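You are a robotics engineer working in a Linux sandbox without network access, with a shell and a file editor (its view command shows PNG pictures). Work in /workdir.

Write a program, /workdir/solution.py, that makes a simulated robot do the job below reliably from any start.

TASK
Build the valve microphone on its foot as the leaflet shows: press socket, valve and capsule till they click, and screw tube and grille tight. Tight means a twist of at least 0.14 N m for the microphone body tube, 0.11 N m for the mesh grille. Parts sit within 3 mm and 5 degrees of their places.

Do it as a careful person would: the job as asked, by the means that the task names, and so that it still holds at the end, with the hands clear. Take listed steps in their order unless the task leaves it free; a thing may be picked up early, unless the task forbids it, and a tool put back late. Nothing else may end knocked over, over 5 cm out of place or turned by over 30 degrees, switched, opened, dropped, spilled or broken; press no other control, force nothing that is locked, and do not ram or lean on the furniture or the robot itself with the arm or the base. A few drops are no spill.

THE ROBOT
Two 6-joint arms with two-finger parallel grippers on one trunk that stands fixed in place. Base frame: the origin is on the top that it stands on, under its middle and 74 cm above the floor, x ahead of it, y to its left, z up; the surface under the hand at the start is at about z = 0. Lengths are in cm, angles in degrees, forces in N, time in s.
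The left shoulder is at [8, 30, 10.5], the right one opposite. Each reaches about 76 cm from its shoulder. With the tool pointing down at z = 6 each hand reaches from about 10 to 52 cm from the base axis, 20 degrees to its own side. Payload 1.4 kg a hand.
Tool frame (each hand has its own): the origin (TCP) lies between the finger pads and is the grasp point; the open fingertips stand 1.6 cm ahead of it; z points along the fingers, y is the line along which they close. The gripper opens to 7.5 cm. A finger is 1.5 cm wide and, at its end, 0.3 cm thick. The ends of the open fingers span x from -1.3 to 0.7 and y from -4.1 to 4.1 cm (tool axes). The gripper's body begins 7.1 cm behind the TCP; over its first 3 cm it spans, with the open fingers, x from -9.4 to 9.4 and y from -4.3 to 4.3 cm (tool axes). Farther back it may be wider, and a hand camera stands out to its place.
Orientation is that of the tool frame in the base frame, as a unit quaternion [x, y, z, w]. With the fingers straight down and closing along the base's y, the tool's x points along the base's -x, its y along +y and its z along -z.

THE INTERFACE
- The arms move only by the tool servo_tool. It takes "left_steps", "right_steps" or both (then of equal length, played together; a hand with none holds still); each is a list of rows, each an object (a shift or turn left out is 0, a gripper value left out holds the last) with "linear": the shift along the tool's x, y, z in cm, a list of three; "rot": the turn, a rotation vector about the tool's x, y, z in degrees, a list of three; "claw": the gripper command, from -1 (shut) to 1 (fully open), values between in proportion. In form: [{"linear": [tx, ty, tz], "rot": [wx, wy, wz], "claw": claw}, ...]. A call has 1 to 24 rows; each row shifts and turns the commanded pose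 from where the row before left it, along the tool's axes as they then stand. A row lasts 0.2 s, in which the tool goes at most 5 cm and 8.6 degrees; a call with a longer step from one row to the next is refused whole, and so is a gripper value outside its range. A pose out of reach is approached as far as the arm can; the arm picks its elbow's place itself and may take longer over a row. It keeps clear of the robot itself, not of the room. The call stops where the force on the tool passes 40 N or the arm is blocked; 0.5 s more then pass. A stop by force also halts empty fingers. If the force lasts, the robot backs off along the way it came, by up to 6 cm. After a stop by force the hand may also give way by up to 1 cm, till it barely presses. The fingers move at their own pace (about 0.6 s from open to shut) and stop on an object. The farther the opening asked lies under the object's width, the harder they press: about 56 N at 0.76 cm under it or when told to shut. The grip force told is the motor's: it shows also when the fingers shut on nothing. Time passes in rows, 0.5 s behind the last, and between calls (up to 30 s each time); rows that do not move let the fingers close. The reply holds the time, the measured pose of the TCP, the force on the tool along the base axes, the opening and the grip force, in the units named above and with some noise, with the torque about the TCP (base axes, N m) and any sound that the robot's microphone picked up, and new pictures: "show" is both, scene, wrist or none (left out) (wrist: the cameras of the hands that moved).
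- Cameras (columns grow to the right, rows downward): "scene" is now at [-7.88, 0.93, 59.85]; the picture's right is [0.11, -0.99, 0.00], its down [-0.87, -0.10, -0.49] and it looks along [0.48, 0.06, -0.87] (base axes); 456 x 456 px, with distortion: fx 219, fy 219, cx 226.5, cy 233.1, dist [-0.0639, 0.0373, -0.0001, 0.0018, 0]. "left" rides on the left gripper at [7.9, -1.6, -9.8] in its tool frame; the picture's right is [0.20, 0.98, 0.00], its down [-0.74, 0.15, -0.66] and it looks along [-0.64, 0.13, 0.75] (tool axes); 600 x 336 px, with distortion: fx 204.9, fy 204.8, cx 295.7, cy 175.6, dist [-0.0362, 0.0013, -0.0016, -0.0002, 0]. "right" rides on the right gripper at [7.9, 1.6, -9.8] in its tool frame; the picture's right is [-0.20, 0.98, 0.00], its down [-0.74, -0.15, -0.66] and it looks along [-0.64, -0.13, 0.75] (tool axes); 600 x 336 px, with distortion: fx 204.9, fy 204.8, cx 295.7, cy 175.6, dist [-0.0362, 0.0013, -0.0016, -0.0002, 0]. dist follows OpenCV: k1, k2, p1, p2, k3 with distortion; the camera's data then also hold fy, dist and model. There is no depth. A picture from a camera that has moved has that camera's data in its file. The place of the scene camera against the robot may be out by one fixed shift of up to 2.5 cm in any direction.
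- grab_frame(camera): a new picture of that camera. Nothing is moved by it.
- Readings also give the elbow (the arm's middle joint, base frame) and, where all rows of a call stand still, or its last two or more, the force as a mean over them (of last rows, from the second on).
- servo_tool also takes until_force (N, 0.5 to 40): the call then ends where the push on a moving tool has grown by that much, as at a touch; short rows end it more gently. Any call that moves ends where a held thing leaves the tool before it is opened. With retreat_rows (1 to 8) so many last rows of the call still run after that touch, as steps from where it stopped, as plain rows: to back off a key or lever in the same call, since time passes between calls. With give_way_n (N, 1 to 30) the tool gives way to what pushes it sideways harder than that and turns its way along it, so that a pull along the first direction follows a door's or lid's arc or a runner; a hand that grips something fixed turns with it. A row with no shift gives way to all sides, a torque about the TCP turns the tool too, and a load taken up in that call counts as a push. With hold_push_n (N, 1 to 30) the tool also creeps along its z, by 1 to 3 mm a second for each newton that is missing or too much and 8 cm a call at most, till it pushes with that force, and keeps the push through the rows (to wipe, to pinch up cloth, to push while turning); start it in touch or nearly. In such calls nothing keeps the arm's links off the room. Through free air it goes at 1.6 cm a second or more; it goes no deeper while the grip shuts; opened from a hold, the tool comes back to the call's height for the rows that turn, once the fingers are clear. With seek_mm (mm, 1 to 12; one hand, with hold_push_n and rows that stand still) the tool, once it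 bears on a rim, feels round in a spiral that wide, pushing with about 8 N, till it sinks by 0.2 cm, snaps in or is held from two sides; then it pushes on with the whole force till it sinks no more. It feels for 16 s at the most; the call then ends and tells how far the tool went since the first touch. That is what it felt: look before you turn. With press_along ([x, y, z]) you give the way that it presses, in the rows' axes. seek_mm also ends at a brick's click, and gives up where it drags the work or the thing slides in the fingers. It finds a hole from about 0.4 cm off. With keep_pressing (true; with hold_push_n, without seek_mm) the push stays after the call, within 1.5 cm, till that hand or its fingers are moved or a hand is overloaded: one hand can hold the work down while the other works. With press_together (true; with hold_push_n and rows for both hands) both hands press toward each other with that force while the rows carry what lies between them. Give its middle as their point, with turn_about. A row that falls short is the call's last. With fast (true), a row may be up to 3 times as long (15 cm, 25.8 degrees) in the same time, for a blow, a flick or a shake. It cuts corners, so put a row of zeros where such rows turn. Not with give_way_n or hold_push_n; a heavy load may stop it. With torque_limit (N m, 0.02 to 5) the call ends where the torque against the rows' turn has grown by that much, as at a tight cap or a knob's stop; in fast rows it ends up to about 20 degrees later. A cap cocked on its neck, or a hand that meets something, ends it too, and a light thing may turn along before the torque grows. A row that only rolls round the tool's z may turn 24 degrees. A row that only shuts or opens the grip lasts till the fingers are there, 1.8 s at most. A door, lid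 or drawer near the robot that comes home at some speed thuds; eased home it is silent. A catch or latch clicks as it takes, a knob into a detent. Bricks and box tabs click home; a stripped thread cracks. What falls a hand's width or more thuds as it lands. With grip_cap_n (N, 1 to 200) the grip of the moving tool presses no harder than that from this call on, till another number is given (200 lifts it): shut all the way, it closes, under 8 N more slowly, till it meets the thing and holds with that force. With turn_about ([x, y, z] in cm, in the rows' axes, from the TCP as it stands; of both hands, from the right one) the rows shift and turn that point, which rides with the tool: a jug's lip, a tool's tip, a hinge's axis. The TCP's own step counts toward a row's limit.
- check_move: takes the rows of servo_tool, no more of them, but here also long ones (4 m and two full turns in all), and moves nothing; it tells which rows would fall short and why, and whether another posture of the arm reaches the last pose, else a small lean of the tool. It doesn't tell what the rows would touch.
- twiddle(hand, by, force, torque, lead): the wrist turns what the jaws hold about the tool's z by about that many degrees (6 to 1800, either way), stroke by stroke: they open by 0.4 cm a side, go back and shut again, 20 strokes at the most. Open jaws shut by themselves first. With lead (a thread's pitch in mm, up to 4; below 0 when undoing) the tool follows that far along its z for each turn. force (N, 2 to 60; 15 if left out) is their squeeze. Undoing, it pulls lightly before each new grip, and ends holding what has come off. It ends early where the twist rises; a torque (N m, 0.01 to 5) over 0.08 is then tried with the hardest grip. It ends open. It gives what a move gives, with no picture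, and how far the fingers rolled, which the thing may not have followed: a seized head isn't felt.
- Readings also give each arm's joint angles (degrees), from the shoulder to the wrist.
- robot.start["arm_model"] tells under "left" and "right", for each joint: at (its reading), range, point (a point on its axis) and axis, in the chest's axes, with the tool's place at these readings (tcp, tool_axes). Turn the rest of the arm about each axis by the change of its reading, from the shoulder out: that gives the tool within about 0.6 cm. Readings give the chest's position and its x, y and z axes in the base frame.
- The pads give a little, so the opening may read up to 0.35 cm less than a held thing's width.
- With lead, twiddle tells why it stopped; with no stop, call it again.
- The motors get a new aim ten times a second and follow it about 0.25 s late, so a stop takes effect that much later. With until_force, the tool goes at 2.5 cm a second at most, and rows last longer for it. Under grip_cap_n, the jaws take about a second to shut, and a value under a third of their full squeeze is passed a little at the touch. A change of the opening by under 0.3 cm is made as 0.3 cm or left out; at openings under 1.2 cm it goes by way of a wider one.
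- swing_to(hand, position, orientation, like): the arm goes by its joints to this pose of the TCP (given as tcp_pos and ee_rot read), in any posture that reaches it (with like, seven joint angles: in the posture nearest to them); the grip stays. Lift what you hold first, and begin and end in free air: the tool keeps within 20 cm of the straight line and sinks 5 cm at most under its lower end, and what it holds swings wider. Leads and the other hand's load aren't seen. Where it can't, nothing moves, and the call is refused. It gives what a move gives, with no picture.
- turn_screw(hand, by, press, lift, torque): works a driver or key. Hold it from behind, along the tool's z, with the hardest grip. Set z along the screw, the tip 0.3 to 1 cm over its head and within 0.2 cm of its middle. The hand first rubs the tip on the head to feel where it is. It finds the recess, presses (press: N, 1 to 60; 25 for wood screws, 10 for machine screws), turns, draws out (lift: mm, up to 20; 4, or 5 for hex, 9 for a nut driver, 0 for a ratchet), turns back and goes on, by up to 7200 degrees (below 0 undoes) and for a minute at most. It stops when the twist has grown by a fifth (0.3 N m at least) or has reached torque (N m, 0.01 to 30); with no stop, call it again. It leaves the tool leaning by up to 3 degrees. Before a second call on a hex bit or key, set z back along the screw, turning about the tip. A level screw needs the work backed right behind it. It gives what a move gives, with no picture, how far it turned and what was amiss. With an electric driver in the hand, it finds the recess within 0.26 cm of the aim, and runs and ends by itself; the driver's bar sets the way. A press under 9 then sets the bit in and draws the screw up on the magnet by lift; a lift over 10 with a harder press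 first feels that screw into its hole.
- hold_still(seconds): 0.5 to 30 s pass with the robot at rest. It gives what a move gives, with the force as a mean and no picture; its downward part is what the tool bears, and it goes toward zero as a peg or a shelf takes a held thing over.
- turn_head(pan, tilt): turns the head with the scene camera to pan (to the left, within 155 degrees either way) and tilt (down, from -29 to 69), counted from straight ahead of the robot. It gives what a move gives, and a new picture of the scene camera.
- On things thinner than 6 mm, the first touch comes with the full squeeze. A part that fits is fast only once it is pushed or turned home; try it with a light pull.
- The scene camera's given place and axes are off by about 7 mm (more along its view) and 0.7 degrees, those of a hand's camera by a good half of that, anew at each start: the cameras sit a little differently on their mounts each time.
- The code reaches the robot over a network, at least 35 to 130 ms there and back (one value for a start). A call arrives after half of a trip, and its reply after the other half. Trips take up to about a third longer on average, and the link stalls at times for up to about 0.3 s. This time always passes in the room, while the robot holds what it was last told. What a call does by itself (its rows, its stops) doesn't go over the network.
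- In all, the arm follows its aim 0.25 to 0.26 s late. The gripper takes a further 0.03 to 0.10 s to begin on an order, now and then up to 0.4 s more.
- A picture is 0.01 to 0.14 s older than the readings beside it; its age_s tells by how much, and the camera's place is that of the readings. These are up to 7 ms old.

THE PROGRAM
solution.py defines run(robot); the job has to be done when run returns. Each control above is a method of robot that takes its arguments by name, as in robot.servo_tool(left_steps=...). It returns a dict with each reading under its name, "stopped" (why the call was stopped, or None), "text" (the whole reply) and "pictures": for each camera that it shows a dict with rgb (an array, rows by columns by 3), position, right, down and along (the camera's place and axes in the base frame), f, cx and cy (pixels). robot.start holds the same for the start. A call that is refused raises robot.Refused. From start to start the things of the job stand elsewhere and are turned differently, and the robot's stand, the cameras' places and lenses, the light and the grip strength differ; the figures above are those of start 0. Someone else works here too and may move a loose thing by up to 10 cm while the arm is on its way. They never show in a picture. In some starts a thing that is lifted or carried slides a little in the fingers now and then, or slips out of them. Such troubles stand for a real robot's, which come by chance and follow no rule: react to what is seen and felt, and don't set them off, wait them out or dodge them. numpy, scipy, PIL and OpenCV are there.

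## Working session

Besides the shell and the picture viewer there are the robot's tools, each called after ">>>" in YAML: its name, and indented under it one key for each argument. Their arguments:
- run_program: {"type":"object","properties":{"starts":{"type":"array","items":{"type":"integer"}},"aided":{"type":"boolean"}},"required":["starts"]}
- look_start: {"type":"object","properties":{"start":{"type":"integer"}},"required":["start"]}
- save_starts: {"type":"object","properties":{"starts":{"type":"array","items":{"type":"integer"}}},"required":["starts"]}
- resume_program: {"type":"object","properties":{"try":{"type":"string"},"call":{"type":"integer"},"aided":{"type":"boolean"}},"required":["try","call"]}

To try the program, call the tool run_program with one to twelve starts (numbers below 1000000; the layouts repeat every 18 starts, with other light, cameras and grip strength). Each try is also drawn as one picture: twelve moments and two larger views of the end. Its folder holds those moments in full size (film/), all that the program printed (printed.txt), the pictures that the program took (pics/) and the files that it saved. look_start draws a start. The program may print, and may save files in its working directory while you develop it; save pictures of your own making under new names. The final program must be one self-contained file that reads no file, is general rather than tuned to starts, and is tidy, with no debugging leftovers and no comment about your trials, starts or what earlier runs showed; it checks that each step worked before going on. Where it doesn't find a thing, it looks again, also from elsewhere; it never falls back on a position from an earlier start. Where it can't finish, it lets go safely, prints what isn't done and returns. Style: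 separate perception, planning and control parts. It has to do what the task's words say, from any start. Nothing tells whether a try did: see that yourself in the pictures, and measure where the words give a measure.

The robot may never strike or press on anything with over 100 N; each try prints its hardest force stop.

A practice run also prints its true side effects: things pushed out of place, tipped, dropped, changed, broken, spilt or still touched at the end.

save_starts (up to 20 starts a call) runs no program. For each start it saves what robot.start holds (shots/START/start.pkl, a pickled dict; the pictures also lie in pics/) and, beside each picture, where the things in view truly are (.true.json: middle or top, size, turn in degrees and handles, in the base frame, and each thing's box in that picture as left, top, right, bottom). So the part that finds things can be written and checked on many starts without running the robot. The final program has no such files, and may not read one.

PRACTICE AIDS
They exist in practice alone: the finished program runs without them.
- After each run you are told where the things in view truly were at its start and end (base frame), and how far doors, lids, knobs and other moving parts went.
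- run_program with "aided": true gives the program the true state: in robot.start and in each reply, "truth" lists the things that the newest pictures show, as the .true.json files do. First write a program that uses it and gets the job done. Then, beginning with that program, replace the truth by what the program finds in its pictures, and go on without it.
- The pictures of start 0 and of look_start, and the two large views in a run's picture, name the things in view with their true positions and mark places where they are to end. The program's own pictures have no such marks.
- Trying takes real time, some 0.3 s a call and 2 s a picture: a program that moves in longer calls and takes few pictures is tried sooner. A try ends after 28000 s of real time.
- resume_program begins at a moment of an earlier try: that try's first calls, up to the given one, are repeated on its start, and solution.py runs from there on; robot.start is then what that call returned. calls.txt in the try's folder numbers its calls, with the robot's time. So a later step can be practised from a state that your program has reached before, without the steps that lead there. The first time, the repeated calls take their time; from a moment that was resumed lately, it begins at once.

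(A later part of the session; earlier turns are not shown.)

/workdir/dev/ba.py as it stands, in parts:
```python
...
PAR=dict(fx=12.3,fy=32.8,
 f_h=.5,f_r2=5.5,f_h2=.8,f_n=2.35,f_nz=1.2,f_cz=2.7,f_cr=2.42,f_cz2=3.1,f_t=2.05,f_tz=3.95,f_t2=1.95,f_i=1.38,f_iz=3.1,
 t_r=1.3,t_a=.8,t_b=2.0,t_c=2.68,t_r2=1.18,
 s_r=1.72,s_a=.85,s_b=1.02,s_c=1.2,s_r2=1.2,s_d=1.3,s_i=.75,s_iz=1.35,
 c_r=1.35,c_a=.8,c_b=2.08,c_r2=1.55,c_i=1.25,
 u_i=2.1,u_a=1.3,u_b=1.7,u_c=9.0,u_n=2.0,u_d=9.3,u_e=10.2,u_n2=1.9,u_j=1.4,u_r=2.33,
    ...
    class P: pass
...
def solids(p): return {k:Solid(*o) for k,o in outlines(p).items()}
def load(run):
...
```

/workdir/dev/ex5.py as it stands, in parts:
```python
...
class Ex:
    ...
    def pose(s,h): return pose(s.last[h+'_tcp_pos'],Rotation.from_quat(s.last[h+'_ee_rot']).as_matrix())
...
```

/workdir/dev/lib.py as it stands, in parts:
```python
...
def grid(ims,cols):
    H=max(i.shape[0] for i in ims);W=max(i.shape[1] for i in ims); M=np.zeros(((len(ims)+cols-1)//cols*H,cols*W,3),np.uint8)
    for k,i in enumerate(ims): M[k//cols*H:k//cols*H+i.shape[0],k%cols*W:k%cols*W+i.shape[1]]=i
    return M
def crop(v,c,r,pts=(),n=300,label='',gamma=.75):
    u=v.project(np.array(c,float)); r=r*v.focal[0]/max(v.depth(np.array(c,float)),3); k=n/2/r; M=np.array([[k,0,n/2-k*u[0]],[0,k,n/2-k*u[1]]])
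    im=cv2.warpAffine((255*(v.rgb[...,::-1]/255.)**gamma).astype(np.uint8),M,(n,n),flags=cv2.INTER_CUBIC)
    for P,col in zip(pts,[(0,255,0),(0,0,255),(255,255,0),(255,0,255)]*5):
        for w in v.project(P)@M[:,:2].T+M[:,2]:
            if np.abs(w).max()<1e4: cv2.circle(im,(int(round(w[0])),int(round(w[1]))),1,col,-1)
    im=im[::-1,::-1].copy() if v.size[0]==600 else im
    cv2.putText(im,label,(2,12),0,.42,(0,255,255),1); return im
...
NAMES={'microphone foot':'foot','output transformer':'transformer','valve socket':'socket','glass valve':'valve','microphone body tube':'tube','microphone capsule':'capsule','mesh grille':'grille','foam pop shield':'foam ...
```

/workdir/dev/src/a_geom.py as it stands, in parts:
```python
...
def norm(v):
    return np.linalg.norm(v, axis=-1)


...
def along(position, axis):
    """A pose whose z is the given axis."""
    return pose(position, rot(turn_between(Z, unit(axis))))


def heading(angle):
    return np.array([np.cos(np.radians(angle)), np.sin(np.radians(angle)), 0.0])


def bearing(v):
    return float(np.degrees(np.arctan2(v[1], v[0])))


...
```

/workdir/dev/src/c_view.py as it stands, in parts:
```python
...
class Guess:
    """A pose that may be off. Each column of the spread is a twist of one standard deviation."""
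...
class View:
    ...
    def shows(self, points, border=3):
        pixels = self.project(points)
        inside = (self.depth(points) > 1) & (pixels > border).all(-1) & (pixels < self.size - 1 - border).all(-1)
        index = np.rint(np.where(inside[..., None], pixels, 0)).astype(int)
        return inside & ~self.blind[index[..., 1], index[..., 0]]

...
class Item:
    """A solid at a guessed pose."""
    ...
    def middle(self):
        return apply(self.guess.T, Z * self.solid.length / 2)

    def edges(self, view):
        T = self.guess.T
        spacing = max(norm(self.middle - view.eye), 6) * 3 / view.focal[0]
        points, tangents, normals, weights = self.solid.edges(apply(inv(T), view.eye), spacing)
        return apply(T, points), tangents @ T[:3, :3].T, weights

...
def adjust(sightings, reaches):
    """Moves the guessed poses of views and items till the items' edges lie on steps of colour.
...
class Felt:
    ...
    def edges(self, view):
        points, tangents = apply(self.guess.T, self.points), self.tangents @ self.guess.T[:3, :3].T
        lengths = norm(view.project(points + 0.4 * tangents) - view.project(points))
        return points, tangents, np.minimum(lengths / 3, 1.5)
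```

```bash
cd /workdir/dev; cat lib.py ba.py ex5.py mont.py
```

```text
import pickle,glob,sys,json,time,os
D='/workdir/dev/src/'
for f in sorted(glob.glob(D+'*.py')):
    if os.path.basename(f)<os.environ.get('UPTO','z'): exec(compile(open(f).read(),f,'exec'))
np.set_printoptions(precision=2,suppress=True,linewidth=200)
def grid(ims,cols):
    H=max(i.shape[0] for i in ims);W=max(i.shape[1] for i in ims); M=np.zeros(((len(ims)+cols-1)//cols*H,cols*W,3),np.uint8)
    for k,i in enumerate(ims): M[k//cols*H:k//cols*H+i.shape[0],k%cols*W:k%cols*W+i.shape[1]]=i
    return M
def crop(v,c,r,pts=(),n=300,label='',gamma=.75):
    u=v.project(np.array(c,float)); r=r*v.focal[0]/max(v.depth(np.array(c,float)),3); k=n/2/r; M=np.array([[k,0,n/2-k*u[0]],[0,k,n/2-k*u[1]]])
    im=cv2.warpAffine((255*(v.rgb[...,::-1]/255.)**gamma).astype(np.uint8),M,(n,n),flags=cv2.INTER_CUBIC)
    for P,col in zip(pts,[(0,255,0),(0,0,255),(255,255,0),(255,0,255)]*5):
        for w in v.project(P)@M[:,:2].T+M[:,2]:
            if np.abs(w).max()<1e4: cv2.circle(im,(int(round(w[0])),int(round(w[1]))),1,col,-1)
    im=im[::-1,::-1].copy() if v.size[0]==600 else im
    cv2.putText(im,label,(2,12),0,.42,(0,255,255),1); return im
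def cam_pose(p): return pose(p['position'],nearest_rotation(np.column_stack([p['right'],p['down'],p['along']])))
def read_pose(o,h): return pose(o[h+'_tcp_pos'],Rotation.from_quat(o[h+'_ee_rot']).as_matrix())
NAMES={'microphone foot':'foot','output transformer':'transformer','valve socket':'socket','glass valve':'valve','microphone body tube':'tube','microphone capsule':'capsule','mesh grille':'grille','foam pop shield':'foam'}
import sys;sys.path.insert(0,'/workdir/dev')
import lib
from lib import *
lib.BOARD_TOP=1.1; lib.FELT_HALF=np.array([12.3,32.8,0])
PAR=dict(fx=12.3,fy=32.8,
 f_h=.5,f_r2=5.5,f_h2=.8,f_n=2.35,f_nz=1.2,f_cz=2.7,f_cr=2.42,f_cz2=3.1,f_t=2.05,f_tz=3.95,f_t2=1.95,f_i=1.38,f_iz=3.1,
 t_r=1.3,t_a=.8,t_b=2.0,t_c=2.68,t_r2=1.18,
 s_r=1.72,s_a=.85,s_b=1.02,s_c=1.2,s_r2=1.2,s_d=1.3,s_i=.75,s_iz=1.35,
 c_r=1.35,c_a=.8,c_b=2.08,c_r2=1.55,c_i=1.25,
 u_i=2.1,u_a=1.3,u_b=1.7,u_c=9.0,u_n=2.0,u_d=9.3,u_e=10.2,u_n2=1.9,u_j=1.4,u_r=2.33,
 g_a=1.0,g_r=2.25,g_b=3.3,g_r1=2.05,g_z1=4.0,g_r2=1.3,g_z2=4.55,
 o_b=4.2,o_r1=2.6,o_z1=4.9,o_r2=1.6,o_z2=5.35,o_r=2.9,
 r_o=1.5,r_i=1.1,r_x=-5.,r_y=13.,
 v_p=.62,v_a=.5,v_b=.75,v_c=1.3,v_k=.62,v_d=3.9,v_e=4.15,v_r1=.85,v_z1=4.65,v_r2=.3,v_z2=4.95,v_m=.95)
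if os.path.exists('dev/par.json'): PAR.update({k:v for k,v in json.load(open('dev/par.json')).items() if k in PAR})
def outlines(p):
    class P: pass
    P.__dict__; q=P(); q.__dict__.update(p); N=None
    return dict(
    foot=[(0,0,0,N),(5.8,0,.6,N),(5.8,q.f_h,.5,N),(q.f_r2,q.f_h2,.3,N),(q.f_n,q.f_nz,.4,N),(q.f_n,q.f_cz,.5,N),(q.f_cr,q.f_cz+.01,0,N),(q.f_cr,q.f_cz2,.5,N),(q.f_t,q.f_cz2+.01,.7,N),(q.f_t,q.f_tz,.2,N),(q.f_t2,4.1,1,N),(q.f_i,4.1,1,N),(q.f_i,q.f_iz,.7,N),(0,q.f_iz,0,N)],
    transformer=[(0,0,0,N),(q.t_r,0,.5,N),(q.t_r,q.t_a,1,N),(q.t_r,q.t_b,1,N),(q.t_r,q.t_c,.6,N),(q.t_r2,2.8,.8,N),(0,2.8,0,N)],
    socket=[(0,0,0,N),(q.s_r,0,1,N),(q.s_r,q.s_a,.4,N),(q.s_r,q.s_b,.4,N),(q.s_r,q.s_c,.6,N),(q.s_r2,q.s_d,.4,N),(q.s_r2,1.8,1,N),(q.s_i,1.8,1,N),(q.s_i,q.s_iz,.4,N),(0,q.s_iz,0,N)],
    capsule=[(0,0,0,N),(q.c_r,0,1,N),(q.c_r,q.c_a,0,N),(1.65,q.c_a,1,N),(1.65,q.c_b,.7,N),(q.c_r2,2.2,.5,N),(q.c_i,2.2,1,N),(0,2.2,0,N)],
    tube=[(q.u_j,9.3,0,N),(q.u_i,9,0,N),(q.u_i,0,.7,N),(q.u_r,0,1,N),(q.u_r,q.u_a,1,N),(q.u_r,q.u_b,1,N),(q.u_r,q.u_c,1,N),(q.u_n,q.u_d,.6,N),(q.u_n,q.u_e,.5,N),(q.u_n2,10.3,.7,N),(q.u_j,10.3,1,N),(q.u_j,9.3,0,N)],
    grille=[(0,0,0,N),(2.35,0,.5,N),(2.35,q.g_a,.5,N),(q.g_r,q.g_a+.02,0,N),(q.g_r,q.g_b,.6,N),(q.g_r1,q.g_z1,0,N),(q.g_r2,q.g_z2,0,N),(0,4.7,0,N)],
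    foam=[(0,0,0,N),(q.o_r,0,1,N),(q.o_r,q.o_b,0,N),(q.o_r1,q.o_z1,0,N),(q.o_r2,q.o_z2,0,N),(0,5.5,0,N)],
    ring=[(q.r_i,0,.5,N),(q.r_o,0,.8,N),(q.r_o,.5,1,N),(q.r_i,.5,1,N),(q.r_i,0,0,N)],
    valve=[(0,q.v_a,0,N),(1.05,q.v_a,1,N),(1.05,q.v_b,.7,N),(q.v_m,q.v_c,.7,N),(q.v_k,q.v_c+.01,.5,N),(q.v_k,q.v_d,0,N),(q.v_m,q.v_d+.01,.7,N),(1.0,q.v_e,.5,N),(q.v_r1,q.v_z1,0,N),(q.v_r2,q.v_z2,0,N),(0,5.2,0,N)])
def solids(p): return {k:Solid(*o) for k,o in outlines(p).items()}
def load(run):
    L=pickle.load(open(run+'/log.pkl','rb')); T0={t['name']:t for t in L[0][1]['truth']}; V=[]
    for tag,o,c in L:
        T=dict(T0); T.update({t['name']:t for t in o.get('truth',[])}); T0=T
        for h,p in o.get('pictures',{}).items():
            if h=='scene': continue
            R=read_pose(o,h); v=View(p,Guess(R,np.diag([1,1,1,4,4,4.])),inv(R)@cam_pose(p)); v.h=h;v.o=o;v.truth=T;v.tag=tag; V.append(v)
    for h in ('left','right'):
        m=np.stack([v.rgb for v in V if v.h==h]).astype(np.float32); dark=np.percentile(m.max(-1),75,axis=0)<115; dark[:122]=0;dark[:,:85]=0;dark[:,490:]=0
        poly=np.array([[(231,120),(243,130),(213,280),(327,270),(334,150),(355,140),(432,235),(465,300),(465,336),(125,336),(85,238)]]) if h=='left' else np.array([[(238,140),(252,160),(258,280),(350,280),(342,120),(360,120),(478,232),(440,336),(130,336),(135,270)]])
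        mask=cv2.dilate(cv2.fillPoly(np.zeros((336,600),np.uint8),poly,1),np.ones((15,15)))>0
        for v in V:
            if v.h==h: v.blind=mask
    return V,L
def err_fit(V,arms):
    """joint offsets + constant tool twist"""
    for h in arms:
        W=[v for v in V if v.h==h]; H=np.diag(1/np.r_[[2.5]*6,[.4]*3,[.5]*3]**2); b=np.zeros(12)
        for v in W:
            q=np.array(v.o[h+'_joint angles'])[arms[h].real]; T,J=arms[h].jacobians(q); R=T[0,:3,:3]; v.A=np.hstack([J[0],np.kron(np.eye(2),R)]); v.read=read_pose(v.o,h)
            v.e=difference(v.carrier.T,v.read)
        w=np.ones(len(W))
        for it in range(6):
            Hh=H.copy();b=np.zeros(12)
            for v,wi in zip(W,w):
                v.Wi=np.linalg.inv(v.carrier.covariance+np.diag([.2,.2,.2,.5,.5,.5])**2); Hh+=wi*v.A.T@v.Wi@v.A;b+=wi*v.A.T@v.Wi@v.e
            x=np.linalg.solve(Hh,b); w=np.array([1/(1+(v.e-v.A@x)@v.Wi@(v.e-v.A@x)/8) for v in W])
        for v in W: v.pred=nudged(v.read,v.A@x)
        print(h,x,'res',np.median([np.abs(v.e-v.A@x) for v in W],0)*1.48)
if __name__=='__main__':
    S=solids(PAR); runs=[]
    for run in ['runs/005_start0','runs/005_start8','runs/007_start0','runs/007_start9','runs/007_start10']:
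        V,L=load(run); st=L[0][1]; arms={h:Arm(st['arm_model'][h],np.array([0,0,10.5])) for h in ('left','right')}
        b=V[0].truth['microphone kit board']; felt=Felt(Guess(pose([*b['centre'][:2],0],rot([0,0,b['yaw']+90]))))
        for v in V: adjust([(v,felt,[])],(40,25,15,8,4,2))
        err_fit(V,arms)
        foot=Item(S['foot'],Guess(pose([*V[0].truth['microphone foot']['centre'][:2],1.1])))
        for v in V:
            v.carrier=Guess(v.pred,np.diag([.3,.3,.3,.7,.7,.7])); adjust([(v,felt,[foot]),(v,foot,[])],(8,4,2))
        err_fit(V,arms); runs.append((run,V,felt,arms))
    pickle.dump(runs,open('dev/ba0.pkl','wb'))
    ims=[]
    for run,V,felt,arms in runs[2:4]:
        for v in V[3::7]:
            T=v.truth; c=np.array(T['microphone foot']['centre']); foot=Item(S['foot'],Guess(pose([*c[:2],1.1])))
            ring=Item(S['ring'],Guess(felt.guess.T@pose([PAR['r_x'],PAR['r_y'],1.1])))
            im=v.rgb[...,::-1].copy()
            for it in (felt,foot,ring):
                P=it.edges(v)[0]
                for u in v.project(P[v.shows(P)]): im[int(round(u[1])),int(round(u[0]))]=(0,255,0)
            ims.append(im)
    cv2.imwrite('pics/m.png',grid(ims[:9],3))
import pickle
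class Ex:
    def __init__(s,robot):
        s.r=robot; s.last=robot.start; s.log=[('start',robot.start,None)]
        s.arm={h:Arm(robot.start['arm_model'][h],np.array([0,0,10.5])) for h in ('left','right')}
        s.cmd={h:s.pose(h) for h in s.arm}; s.T={t['name']:t for t in robot.start['truth']}
        s.parts={}
        for n,t in s.T.items():
            if 'size' in t and max(t['size'])<12:
                a=Z if t['tilt']<45 else None; c=np.array(t['centre']); s.parts[n]=(c,t['size'],t['tilt'])
    def pose(s,h): return pose(s.last[h+'_tcp_pos'],Rotation.from_quat(s.last[h+'_ee_rot']).as_matrix())
    def q(s,h): return np.array(s.last[h+'_joint angles'])[s.arm[h].real]
    def balls(s,h,q):
        a=s.arm[h]; m,r=a.hand_balls(7.5); T=a.forward(np.atleast_2d(q)); P=np.einsum('nab,kb->nka',T[:,:3,:3],m)+T[:,None,:3,3]; l,rl=a.link_balls(q)
        return np.concatenate([P,l],1),np.r_[r,rl]
    def clear(s,h,q):
        P,r=s.balls(h,q); d=P[...,2]-1.1
        for c,sz,tilt in s.parts.values():
            d=np.minimum(d,cylinder_distance(P,c-Z*sz[2]/2,Z,sz[0]/2,sz[2]) if tilt<45 else cylinder_distance(P,c-Z*sz[0]/2,Z,sz[2]/2+.3,sz[0]))
        c=np.array(s.T['microphone leaflet']['centre']); Q=P-c*[1,1,0]
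        d=np.minimum(d,np.maximum.reduce([(np.abs(Q[...,0])-9.65)*.94+Q[...,2]*.342,np.abs(Q[...,1])-21,Q[...,2]-26.5]))
        d=np.minimum(d,cylinder_distance(P,np.zeros(3),Z,6,70))
        d=np.minimum(d,box_distance(P,pose([30,s.T['microphone kit board']['centre'][1]+50,0]),[20,17,9]))
        o='left' if h=='right' else 'right'; Po,ro=s.balls(o,s.q(o)); Po=Po[0,::4];ro=ro[::4]
        d=np.minimum(d,(norm(P[:,:,None]-Po)-ro).min(-1)-3)
        return (d-r).min(1)
    def line(s,h,q0,q1):
        n=int(np.abs(q1-q0).max()/2.5)+2; return q0+(q1-q0)*np.linspace(0,1,n)[1:,None]
    def go(s,h,q1,tag,rng):
        a=s.arm[h]; q0=a.inverse(s.cmd[h],s.q(h))[0][0]; path=None
        for k in range(150):
            vias=[] if k==0 else [np.clip(q+rng.normal(0,6,6)+[0,-5,-15,0,0,0],a.limits[:,0]+2,a.limits[:,1]-2) for q in ((q0,q1) if k%2 else ((q0+q1)/2,))]
            w=[q0]+vias+[q1]; p=np.vstack([s.line(h,x,y) for x,y in zip(w,w[1:])])
            if s.clear(h,p).min()>min(1.2,s.clear(h,q0)[0]-.1): path=p;break
        if path is None: print('no path',tag); return
        poses=list(a.forward(path)); poses.append(poses[-1])
        while poses:
            rows=[]
            for T in poses[:24]:
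                D=inv(s.cmd[h])@T; rows.append(dict(linear=D[:3,3].tolist(),rot=rotvec(D[:3,:3]).tolist())); s.cmd[h]=T
            poses=poses[24:]; k={h+'_steps':rows}
            if not poses: k['show']='wrist'
            s.last=s.r.servo_tool(**k)
            if s.last['stopped']: print(tag,s.last['stopped'])
        s.log.append((tag,s.last,dict(s.cmd)))
def run(robot):
    e=Ex(robot); rng=np.random.default_rng(1)
    for h in e.arm:
        a=e.arm[h]; e.go(h,a.inverse(pose([24,30*a.side,16],DOWN))[0][0],'park',rng)
    for h in e.arm:
        a=e.arm[h]
        for n,(c,sz,tilt) in sorted(e.parts.items(),key=lambda x:x[1][0][1]):
            if c[1]*a.side<-5: continue
            for lo,hi,dist in ((20,50,(9,13)),(20,50,(9,13)),(50,85,(6,10)),(50,85,(6,10)),(0,25,(8,14))):
                N=300; el=np.radians(rng.uniform(lo,hi,N)); az=rng.uniform(-180,180,N); D=rng.uniform(*dist,N)+sz[2]/3; Ts=[]
                for i in range(N):
                    cam=c+D[i]*(np.sin(el[i])*heading(az[i])+np.cos(el[i])*Z)
                    R=rot([0,0,az[i]+180+rng.uniform(-25,25)])@rot([0,-(np.degrees(el[i])-40+rng.uniform(5,25)),0])@DOWN
                    Ts.append(pose(cam-R@[7.87,-1.6*a.side,-9.85],R))
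                q,m=a.inverse(Ts); q=q[m>4]
                if not len(q): continue
                q=q[e.clear(h,q)>1.7]
                if len(q): e.go(h,q[np.abs(q[:4]-e.q(h)).max(1).argmin()],n,rng)
        e.go(h,a.inverse(pose([24,30*a.side,16],DOWN))[0][0],'park',rng)
    print(len(e.log)); pickle.dump(e.log,open('log.pkl','wb'))
import sys,cv2,numpy as np
# mont.py out cols scale files...   (file may be path:x0,y0,x1,y1)
out,cols,sc=sys.argv[1],int(sys.argv[2]),float(sys.argv[3]); ims=[]
for f in sys.argv[4:]:
    c=None
    if ':' in f: f,c=f.split(':'); c=list(map(int,c.split(',')))
    im=cv2.imread(f)
    if c: im=im[c[1]:c[3],c[0]:c[2]]
    im=cv2.resize(im,None,fx=sc,fy=sc,interpolation=cv2.INTER_CUBIC)
    cv2.putText(im,f.split('/')[-1][:-4],(3,12),0,0.45,(0,255,0),1); ims.append(im)
H=max(i.shape[0] for i in ims);W=max(i.shape[1] for i in ims)
rows=(len(ims)+cols-1)//cols; M=np.zeros((rows*H,cols*W,3),np.uint8)
for k,i in enumerate(ims): M[k//cols*H:k//cols*H+i.shape[0],k%cols*W:k%cols*W+i.shape[1]]=i
cv2.imwrite(out,M)
```

View /workdir/start0/pics/000_scene.png

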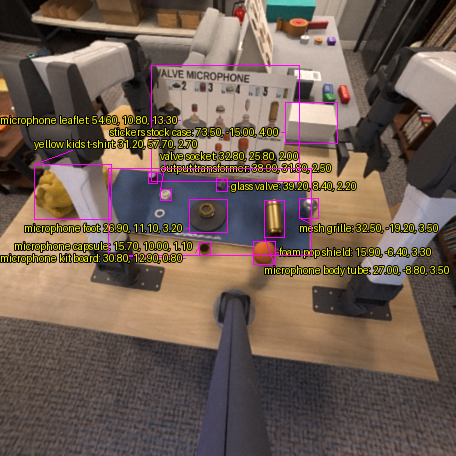

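```bash
cd /workdir; ls pics; ls runs/007_start0 runs/007_start0/film; ls runs/007_start0/pics | head -80; cat shots/0/pics/*scene*.true.json | head -c 3000
```

```text
all0.png
all1.png
all2.png
m.png
m2.png
runs/007_start0:
calls.txt
film
film.png
log.pkl
pics
printed.txt
solution.py

runs/007_start0/film:
00_0s.png
01_17s.png
02_37s.png
03_49s.png
04_68s.png
05_82s.png
06_98s.png
07_111s.png
08_131s.png
09_151s.png
10_182s.png
11_199s.png
000_left.json
000_left.png
000_right.json
000_right.png
000_scene.json
000_scene.png
001_left.json
001_left.png
002_right.json
002_right.png
004_left.json
004_left.png
007_left.json
007_left.png
010_left.json
010_left.png
017_left.json
017_left.png
020_left.json
020_left.png
021_left.json
021_left.png
024_left.json
024_left.png
027_left.json
027_left.png
032_left.json
032_left.png
033_left.json
033_left.png
039_left.json
039_left.png
040_left.json
040_left.png
042_left.json
042_left.png
043_left.json
043_left.png
045_left.json
045_left.png
046_left.json
046_left.png
049_left.json
049_left.png
052_left.json
052_left.png
053_right.json
053_right.png
054_right.json
054_right.png
056_right.json
056_right.png
057_right.json
057_right.png
060_right.json
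060_right.png
061_right.json
061_right.png
062_right.json
062_right.png
064_right.json
064_right.png
068_right.json
068_right.png
069_right.json
069_right.png
072_right.json
072_right.png
075_right.json
075_right.png
{"time_s": 0.0, "things": [{"name": "microphone foot", "centre": [26.9, 11.1, 3.2], "size": [11.6, 11.6, 4.1], "yaw": -102.0, "tilt": 0, "foot_top_z": [1.1, 5.2], "box": [189, 199, 227, 232]}, {"name": "output transformer", "centre": [38.9, 31.8, 2.5], "size": [2.6, 2.6, 2.8], "yaw": 127.0, "tilt": 0, "foot_top_z": [1.1, 3.9], "box": [148, 172, 157, 183]}, {"name": "foam pop shield", "centre": [15.9, -6.4, 3.3], "size": [5.8, 5.8, 5.5], "yaw": -170.0, "tilt": 13, "foot_top_z": [-0.1, 6.7], "box": [253, 241, 275, 264]}, {"name": "valve socket", "centre": [32.8, 25.8, 2.0], "size": [3.5, 3.5, 1.8], "yaw": 16.0, "tilt": 0, "foot_top_z": [1.1, 2.9], "box": [160, 189, 171, 200]}, {"name": "glass valve", "centre": [39.2, 8.4, 2.2], "size": [2.1, 2.1, 5.2], "yaw": -174.0, "tilt": 90, "foot_top_z": [1.1, 3.2], "box": [216, 178, 227, 191]}, {"name": "microphone body tube", "centre": [27.0, -8.8, 3.5], "size": [4.7, 4.7, 10.3], "yaw": -179.0, "tilt": 90, "foot_top_z": [1.1, 5.8], "box": [264, 200, 284, 237]}, {"name": "microphone capsule", "centre": [15.7, 10.0, 1.1], "size": [3.3, 3.3, 2.2], "yaw": 101.0, "tilt": 0, "foot_top_z": [0.0, 2.2], "box": [199, 242, 210, 255]}, {"name": "mesh grille", "centre": [32.5, -19.2, 3.5], "size": [4.7, 4.7, 4.7], "yaw": 0.0, "tilt": 0, "foot_top_z": [1.1, 5.8], "box": [299, 198, 318, 218]}, {"name": "microphone kit board", "centre": [30.8, 12.9, 0.8], "size": [66.0, 25.0, 1.6], "yaw": -90.0, "tilt": 0, "foot_top_z": [0.0, 1.6], "box": [108, 168, 311, 255]}, {"name": "microphone leaflet", "centre": [54.6, 10.8, 13.3], "size": [42.0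, 19.3, 26.5], "yaw": -90.0, "tilt": 0, "foot_top_z": [0.0, 26.5], "box": [151, 65, 299, 181]}, {"name": "yellow kids t-shirt", "centre": [31.2, 57.7, 2.7], "corners": [[20.3, 58.0, 0.3], [38.0, 47.0, 4.4], [44.6, 55.6, 0.6], [27.8, 70.2, 0.5]], "top_z": 8.7, "own_corners": [[24.3, 59.2, 0.1], [37.8, 68.7, 0.7], [38.8, 55.0, 0.2], [31.0, 56.4, 0.1]], "lies_open": 0.2, "neck": [37.4, 54.9, 0.6], "box": [34, 164, 111, 219]}, {"name": "stickers stock case", "centre": [73.5, -15.0, 4.0], "size": [12.0, 30.0, 8.0], "yaw": 0.0, "tilt": 0, "foot_top_z": [0.0, 8.0], "box": [285, 102, 337, 143]}]}
```

```bash
cd /workdir; export OMP_NUM_THREADS=1; cat > dev/t4.py <<'E'
import sys;sys.path.insert(0,'/workdir/dev')
from ba import *
runs=pickle.load(open('dev/ba0.pkl','rb'))
ims=[]
for full,n in NAMES.items():
    c=[]
    for run,V,felt,arms in runs[2:]:
        for v in V:
            if full in v.truth:
                p=np.array(v.truth[full]['centre'])
                if v.shows(p[None])[0]: c.append((norm(p-v.eye),v,p,max(v.truth[full]['size'])))
    c.sort(key=lambda x:x[0])
    for d,v,p,s in c[:12:2]: ims.append(crop(v,p,s*.75,n=250,label=n+' %.0f'%d))
cv2.imwrite('pics/m.png',grid(ims,6))
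E
python dev/t4.py
```

```text
(no output)
```

View /workdir/pics/m.png

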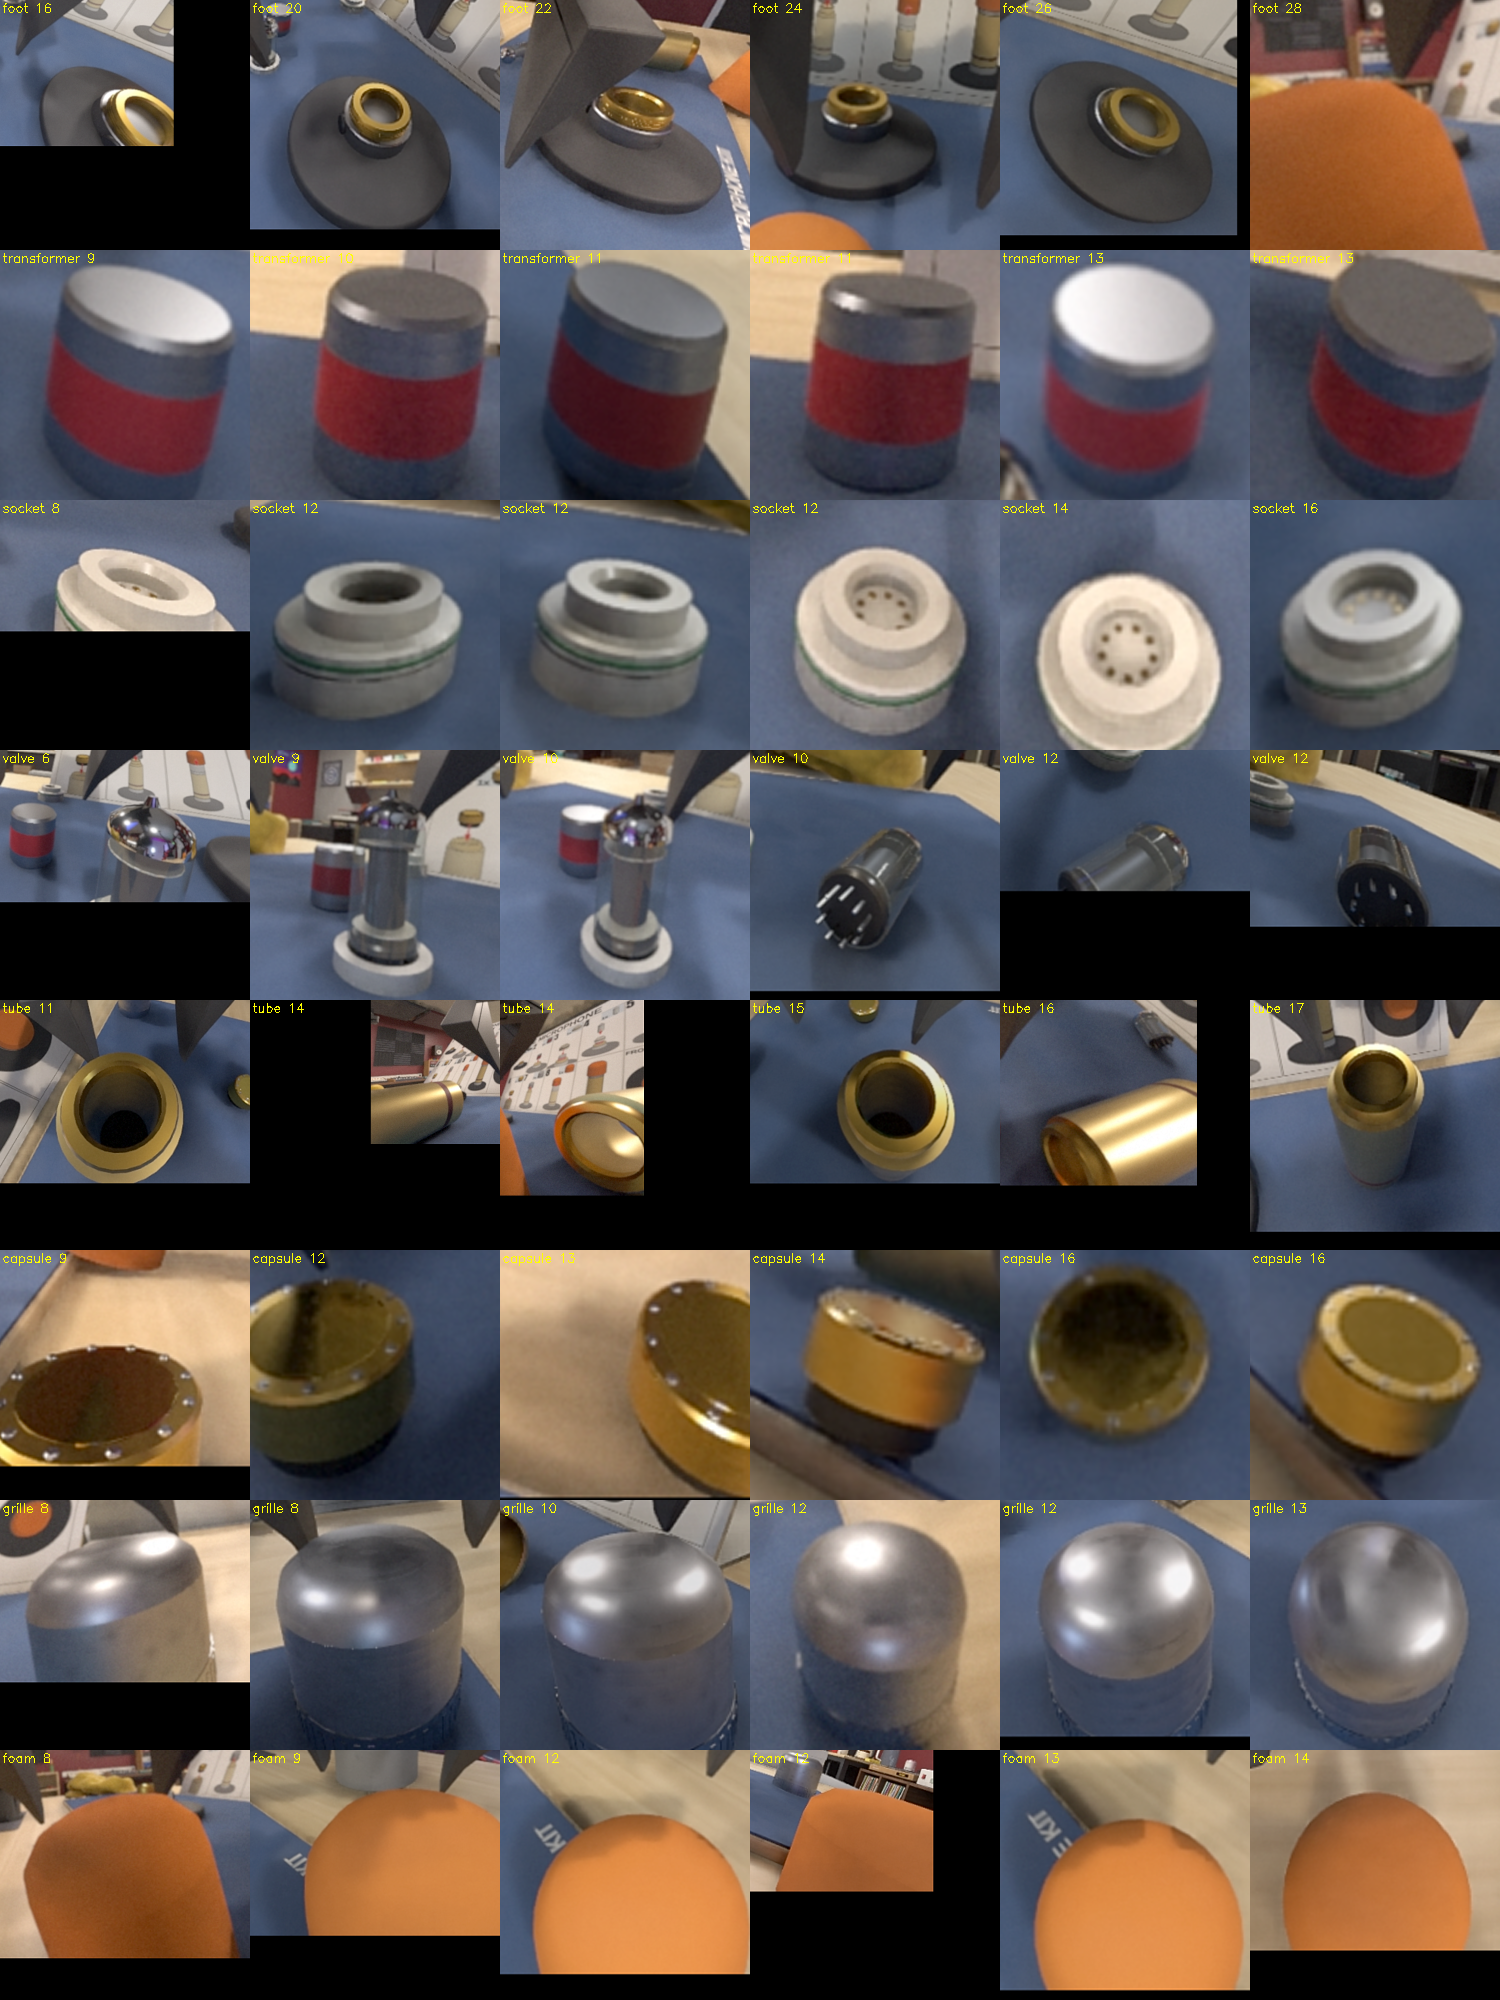

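```bash
cd /workdir; export OMP_NUM_THREADS=1; cat > dev/ba2.py <<'E'
import sys;sys.path.insert(0,'/workdir/dev')
from ba import *
runs=pickle.load(open('dev/ba0.pkl','rb'))
def axis_of(t):
    return None
S=solids(PAR); sc=[]
for run,V,felt,arms in runs:
    items={}
    for v in V:
        v.items=[]
        for full,n in NAMES.items():
            t=v.truth.get(full)
            if t is None: continue
            key=(n,tuple(t['centre']))
            if key not in items: items[key]=dict(t=t,views=[])
            items[key]['views'].append(v)
    ring=Item(S['ring'],Guess(felt.guess.T@pose([PAR['r_x'],PAR['r_y'],1.1]),np.diag([1,1,0,0,0,0.])[:,:2])); ring.n='ring'
    for v in V: v.items.append(ring)
    for (n,c),d in items.items():
        t=d['t']; c=np.array(c); L=S[n].length; best=None
        if t['tilt']<2: axes=[Z]
        else: axes=[np.cos(np.radians(t['tilt']))*Z+np.sin(np.radians(t['tilt']))*heading(a) for a in range(0,360,15)]
        W=[v for v in d['views'] if v.shows(c[None])[0]]; W.sort(key=lambda v:norm(v.eye-c))
        keep={id(v):v.carrier for v in V}
        for v in V: v.carrier=Guess(v.carrier.T)
        if len(axes)>1 and W:
            res=[]
            for a in axes:
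                it=Item(S[n],Guess(along(c-a*L/2,a),np.diag([.1,.1,.1,3,3,3.])))
                try: s=adjust([(v,it,[]) for v in W[:6]],(5,3))[it]
                except Exception as e: s=(0,0)
                res.append((s[0],it.guess.T[:3,2]))
            res.sort(key=lambda x:-x[0]); a=res[0][1]; print(run,n,c,t['yaw'],t['tilt'],'bearing',bearing(a),[round(r[0],2) for r in res[:4]])
            a=np.cos(np.radians(t['tilt']))*Z+np.sin(np.radians(t['tilt']))*heading(bearing(a))
        else: a=axes[0]
        for v in V: v.carrier=keep[id(v)]
        r=0.01 if t['tilt']<2 else 1.
        it=Item(S[n],Guess(along(c-a*L/2 if t['tilt']>1 else [*c[:2],t['foot_top_z'][0]],a),np.diag([.04,.04,.003 if t['tilt']<2 else .05,r,r,r]))); it.n=n
        for v in d['views']: v.items.append(it)
    for v in V: del v.smooth
pickle.dump(runs,open('dev/ba1.pkl','wb'))
E
time python dev/ba2.py
```

```text
runs/005_start0 valve [39.2  8.4  2.2] -174.0 90 bearing 163.3545178133345 [np.float64(0.3), np.float64(0.29), np.float64(0.24), np.float64(0.23)]
runs/005_start0 tube [27.  -8.8  3.5] -179.0 90 bearing -177.00024867975523 [np.float64(0.38), np.float64(0.24), np.float64(0.23), np.float64(0.2)]
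runs/005_start0 foam [15.9 -6.4  3.3] -170.0 13 bearing 179.55110234851767 [np.float64(0.52), np.float64(0.52), np.float64(0.51), np.float64(0.5)]
runs/005_start8 valve [41.2 15.8  2.1] 114.0 90 bearing -159.32371179547835 [np.float64(0.27), np.float64(0.26), np.float64(0.26), np.float64(0.23)]
runs/005_start8 tube [33.8 -5.1  3.5] -167.0 90 bearing -76.98672736694184 [np.float64(0.47), np.float64(0.37), np.float64(0.2), np.float64(0.2)]
runs/005_start8 foam [17.5  0.5  3.6] 62.0 22 bearing -178.52375993041014 [np.float64(0.57), np.float64(0.56), np.float64(0.56), np.float64(0.55)]
runs/007_start0 valve [39.2  8.4  2.2] -174.0 90 bearing 161.11106938159602 [np.float64(0.29), np.float64(0.26), np.float64(0.24), np.float64(0.22)]
runs/007_start0 tube [27.  -8.8  3.5] -179.0 90 bearing -179.3436203102074 [np.float64(0.17), np.float64(0.14), np.float64(0.14), np.float64(0.13)]
runs/007_start0 foam [15.9 -6.4  3.3] -170.0 13 bearing 160.25122737710691 [np.float64(0.16), np.float64(0.15), np.float64(0.15), np.float64(0.15)]
runs/007_start0 valve [39.1  0.   2.2] -20.0 90 bearing -117.5588330474086 [np.float64(0.25), np.float64(0.23), np.float64(0.23), np.float64(0.22)]
runs/007_start9 tube [32.5 -4.6  3.5] 100.0 90 bearing 92.92203451947653 [np.float64(0.22), np.float64(0.19), np.float64(0.19), np.float64(0.18)]
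runs/007_start10 valve [26.6 31.3  2.2] -124.0 90 bearing -131.40933124319724 [np.float64(0.26), np.float64(0.25), np.float64(0.25), np.float64(0.24)]
runs/007_start10 valve [26.8 31.2  2.1] -38.0 90 bearing -130.79434370882456 [np.float64(0.24), np.float64(0.21), np.float64(0.21), np.float64(0.2)]
real	0m6.398s
user	0m5.797s
sys	0m0.512s
```

```bash
cd /workdir; export OMP_NUM_THREADS=1; cat > dev/t4.py <<'E'
import sys;sys.path.insert(0,'/workdir/dev')
from ba import *
runs=pickle.load(open(sys.argv[1],'rb'))
ims=[]
for n in sys.argv[2].split(','):
    c=[]
    for run,V,felt,arms in runs:
        for v in V:
            for it in v.items:
                if it.n==n and v.shows(it.middle[None],20)[0]: c.append((norm(it.middle-v.eye),v,it,run))
    c.sort(key=lambda x:x[0])
    for d,v,it,run in c[:12:2]:
        s=max(it.solid.length,2*it.solid.radius); P=it.edges(v)[0]
        ims.append(crop(v,it.middle,s*.75,[P[v.shows(P)]],n=250,label=n+' %.0f '%d+run[5:]))
cv2.imwrite('pics/m.png',grid(ims,6))
E
python dev/t4.py dev/ba1.pkl foot,transformer,socket,valve,tube,capsule,grille
```

```text
(no output)
```

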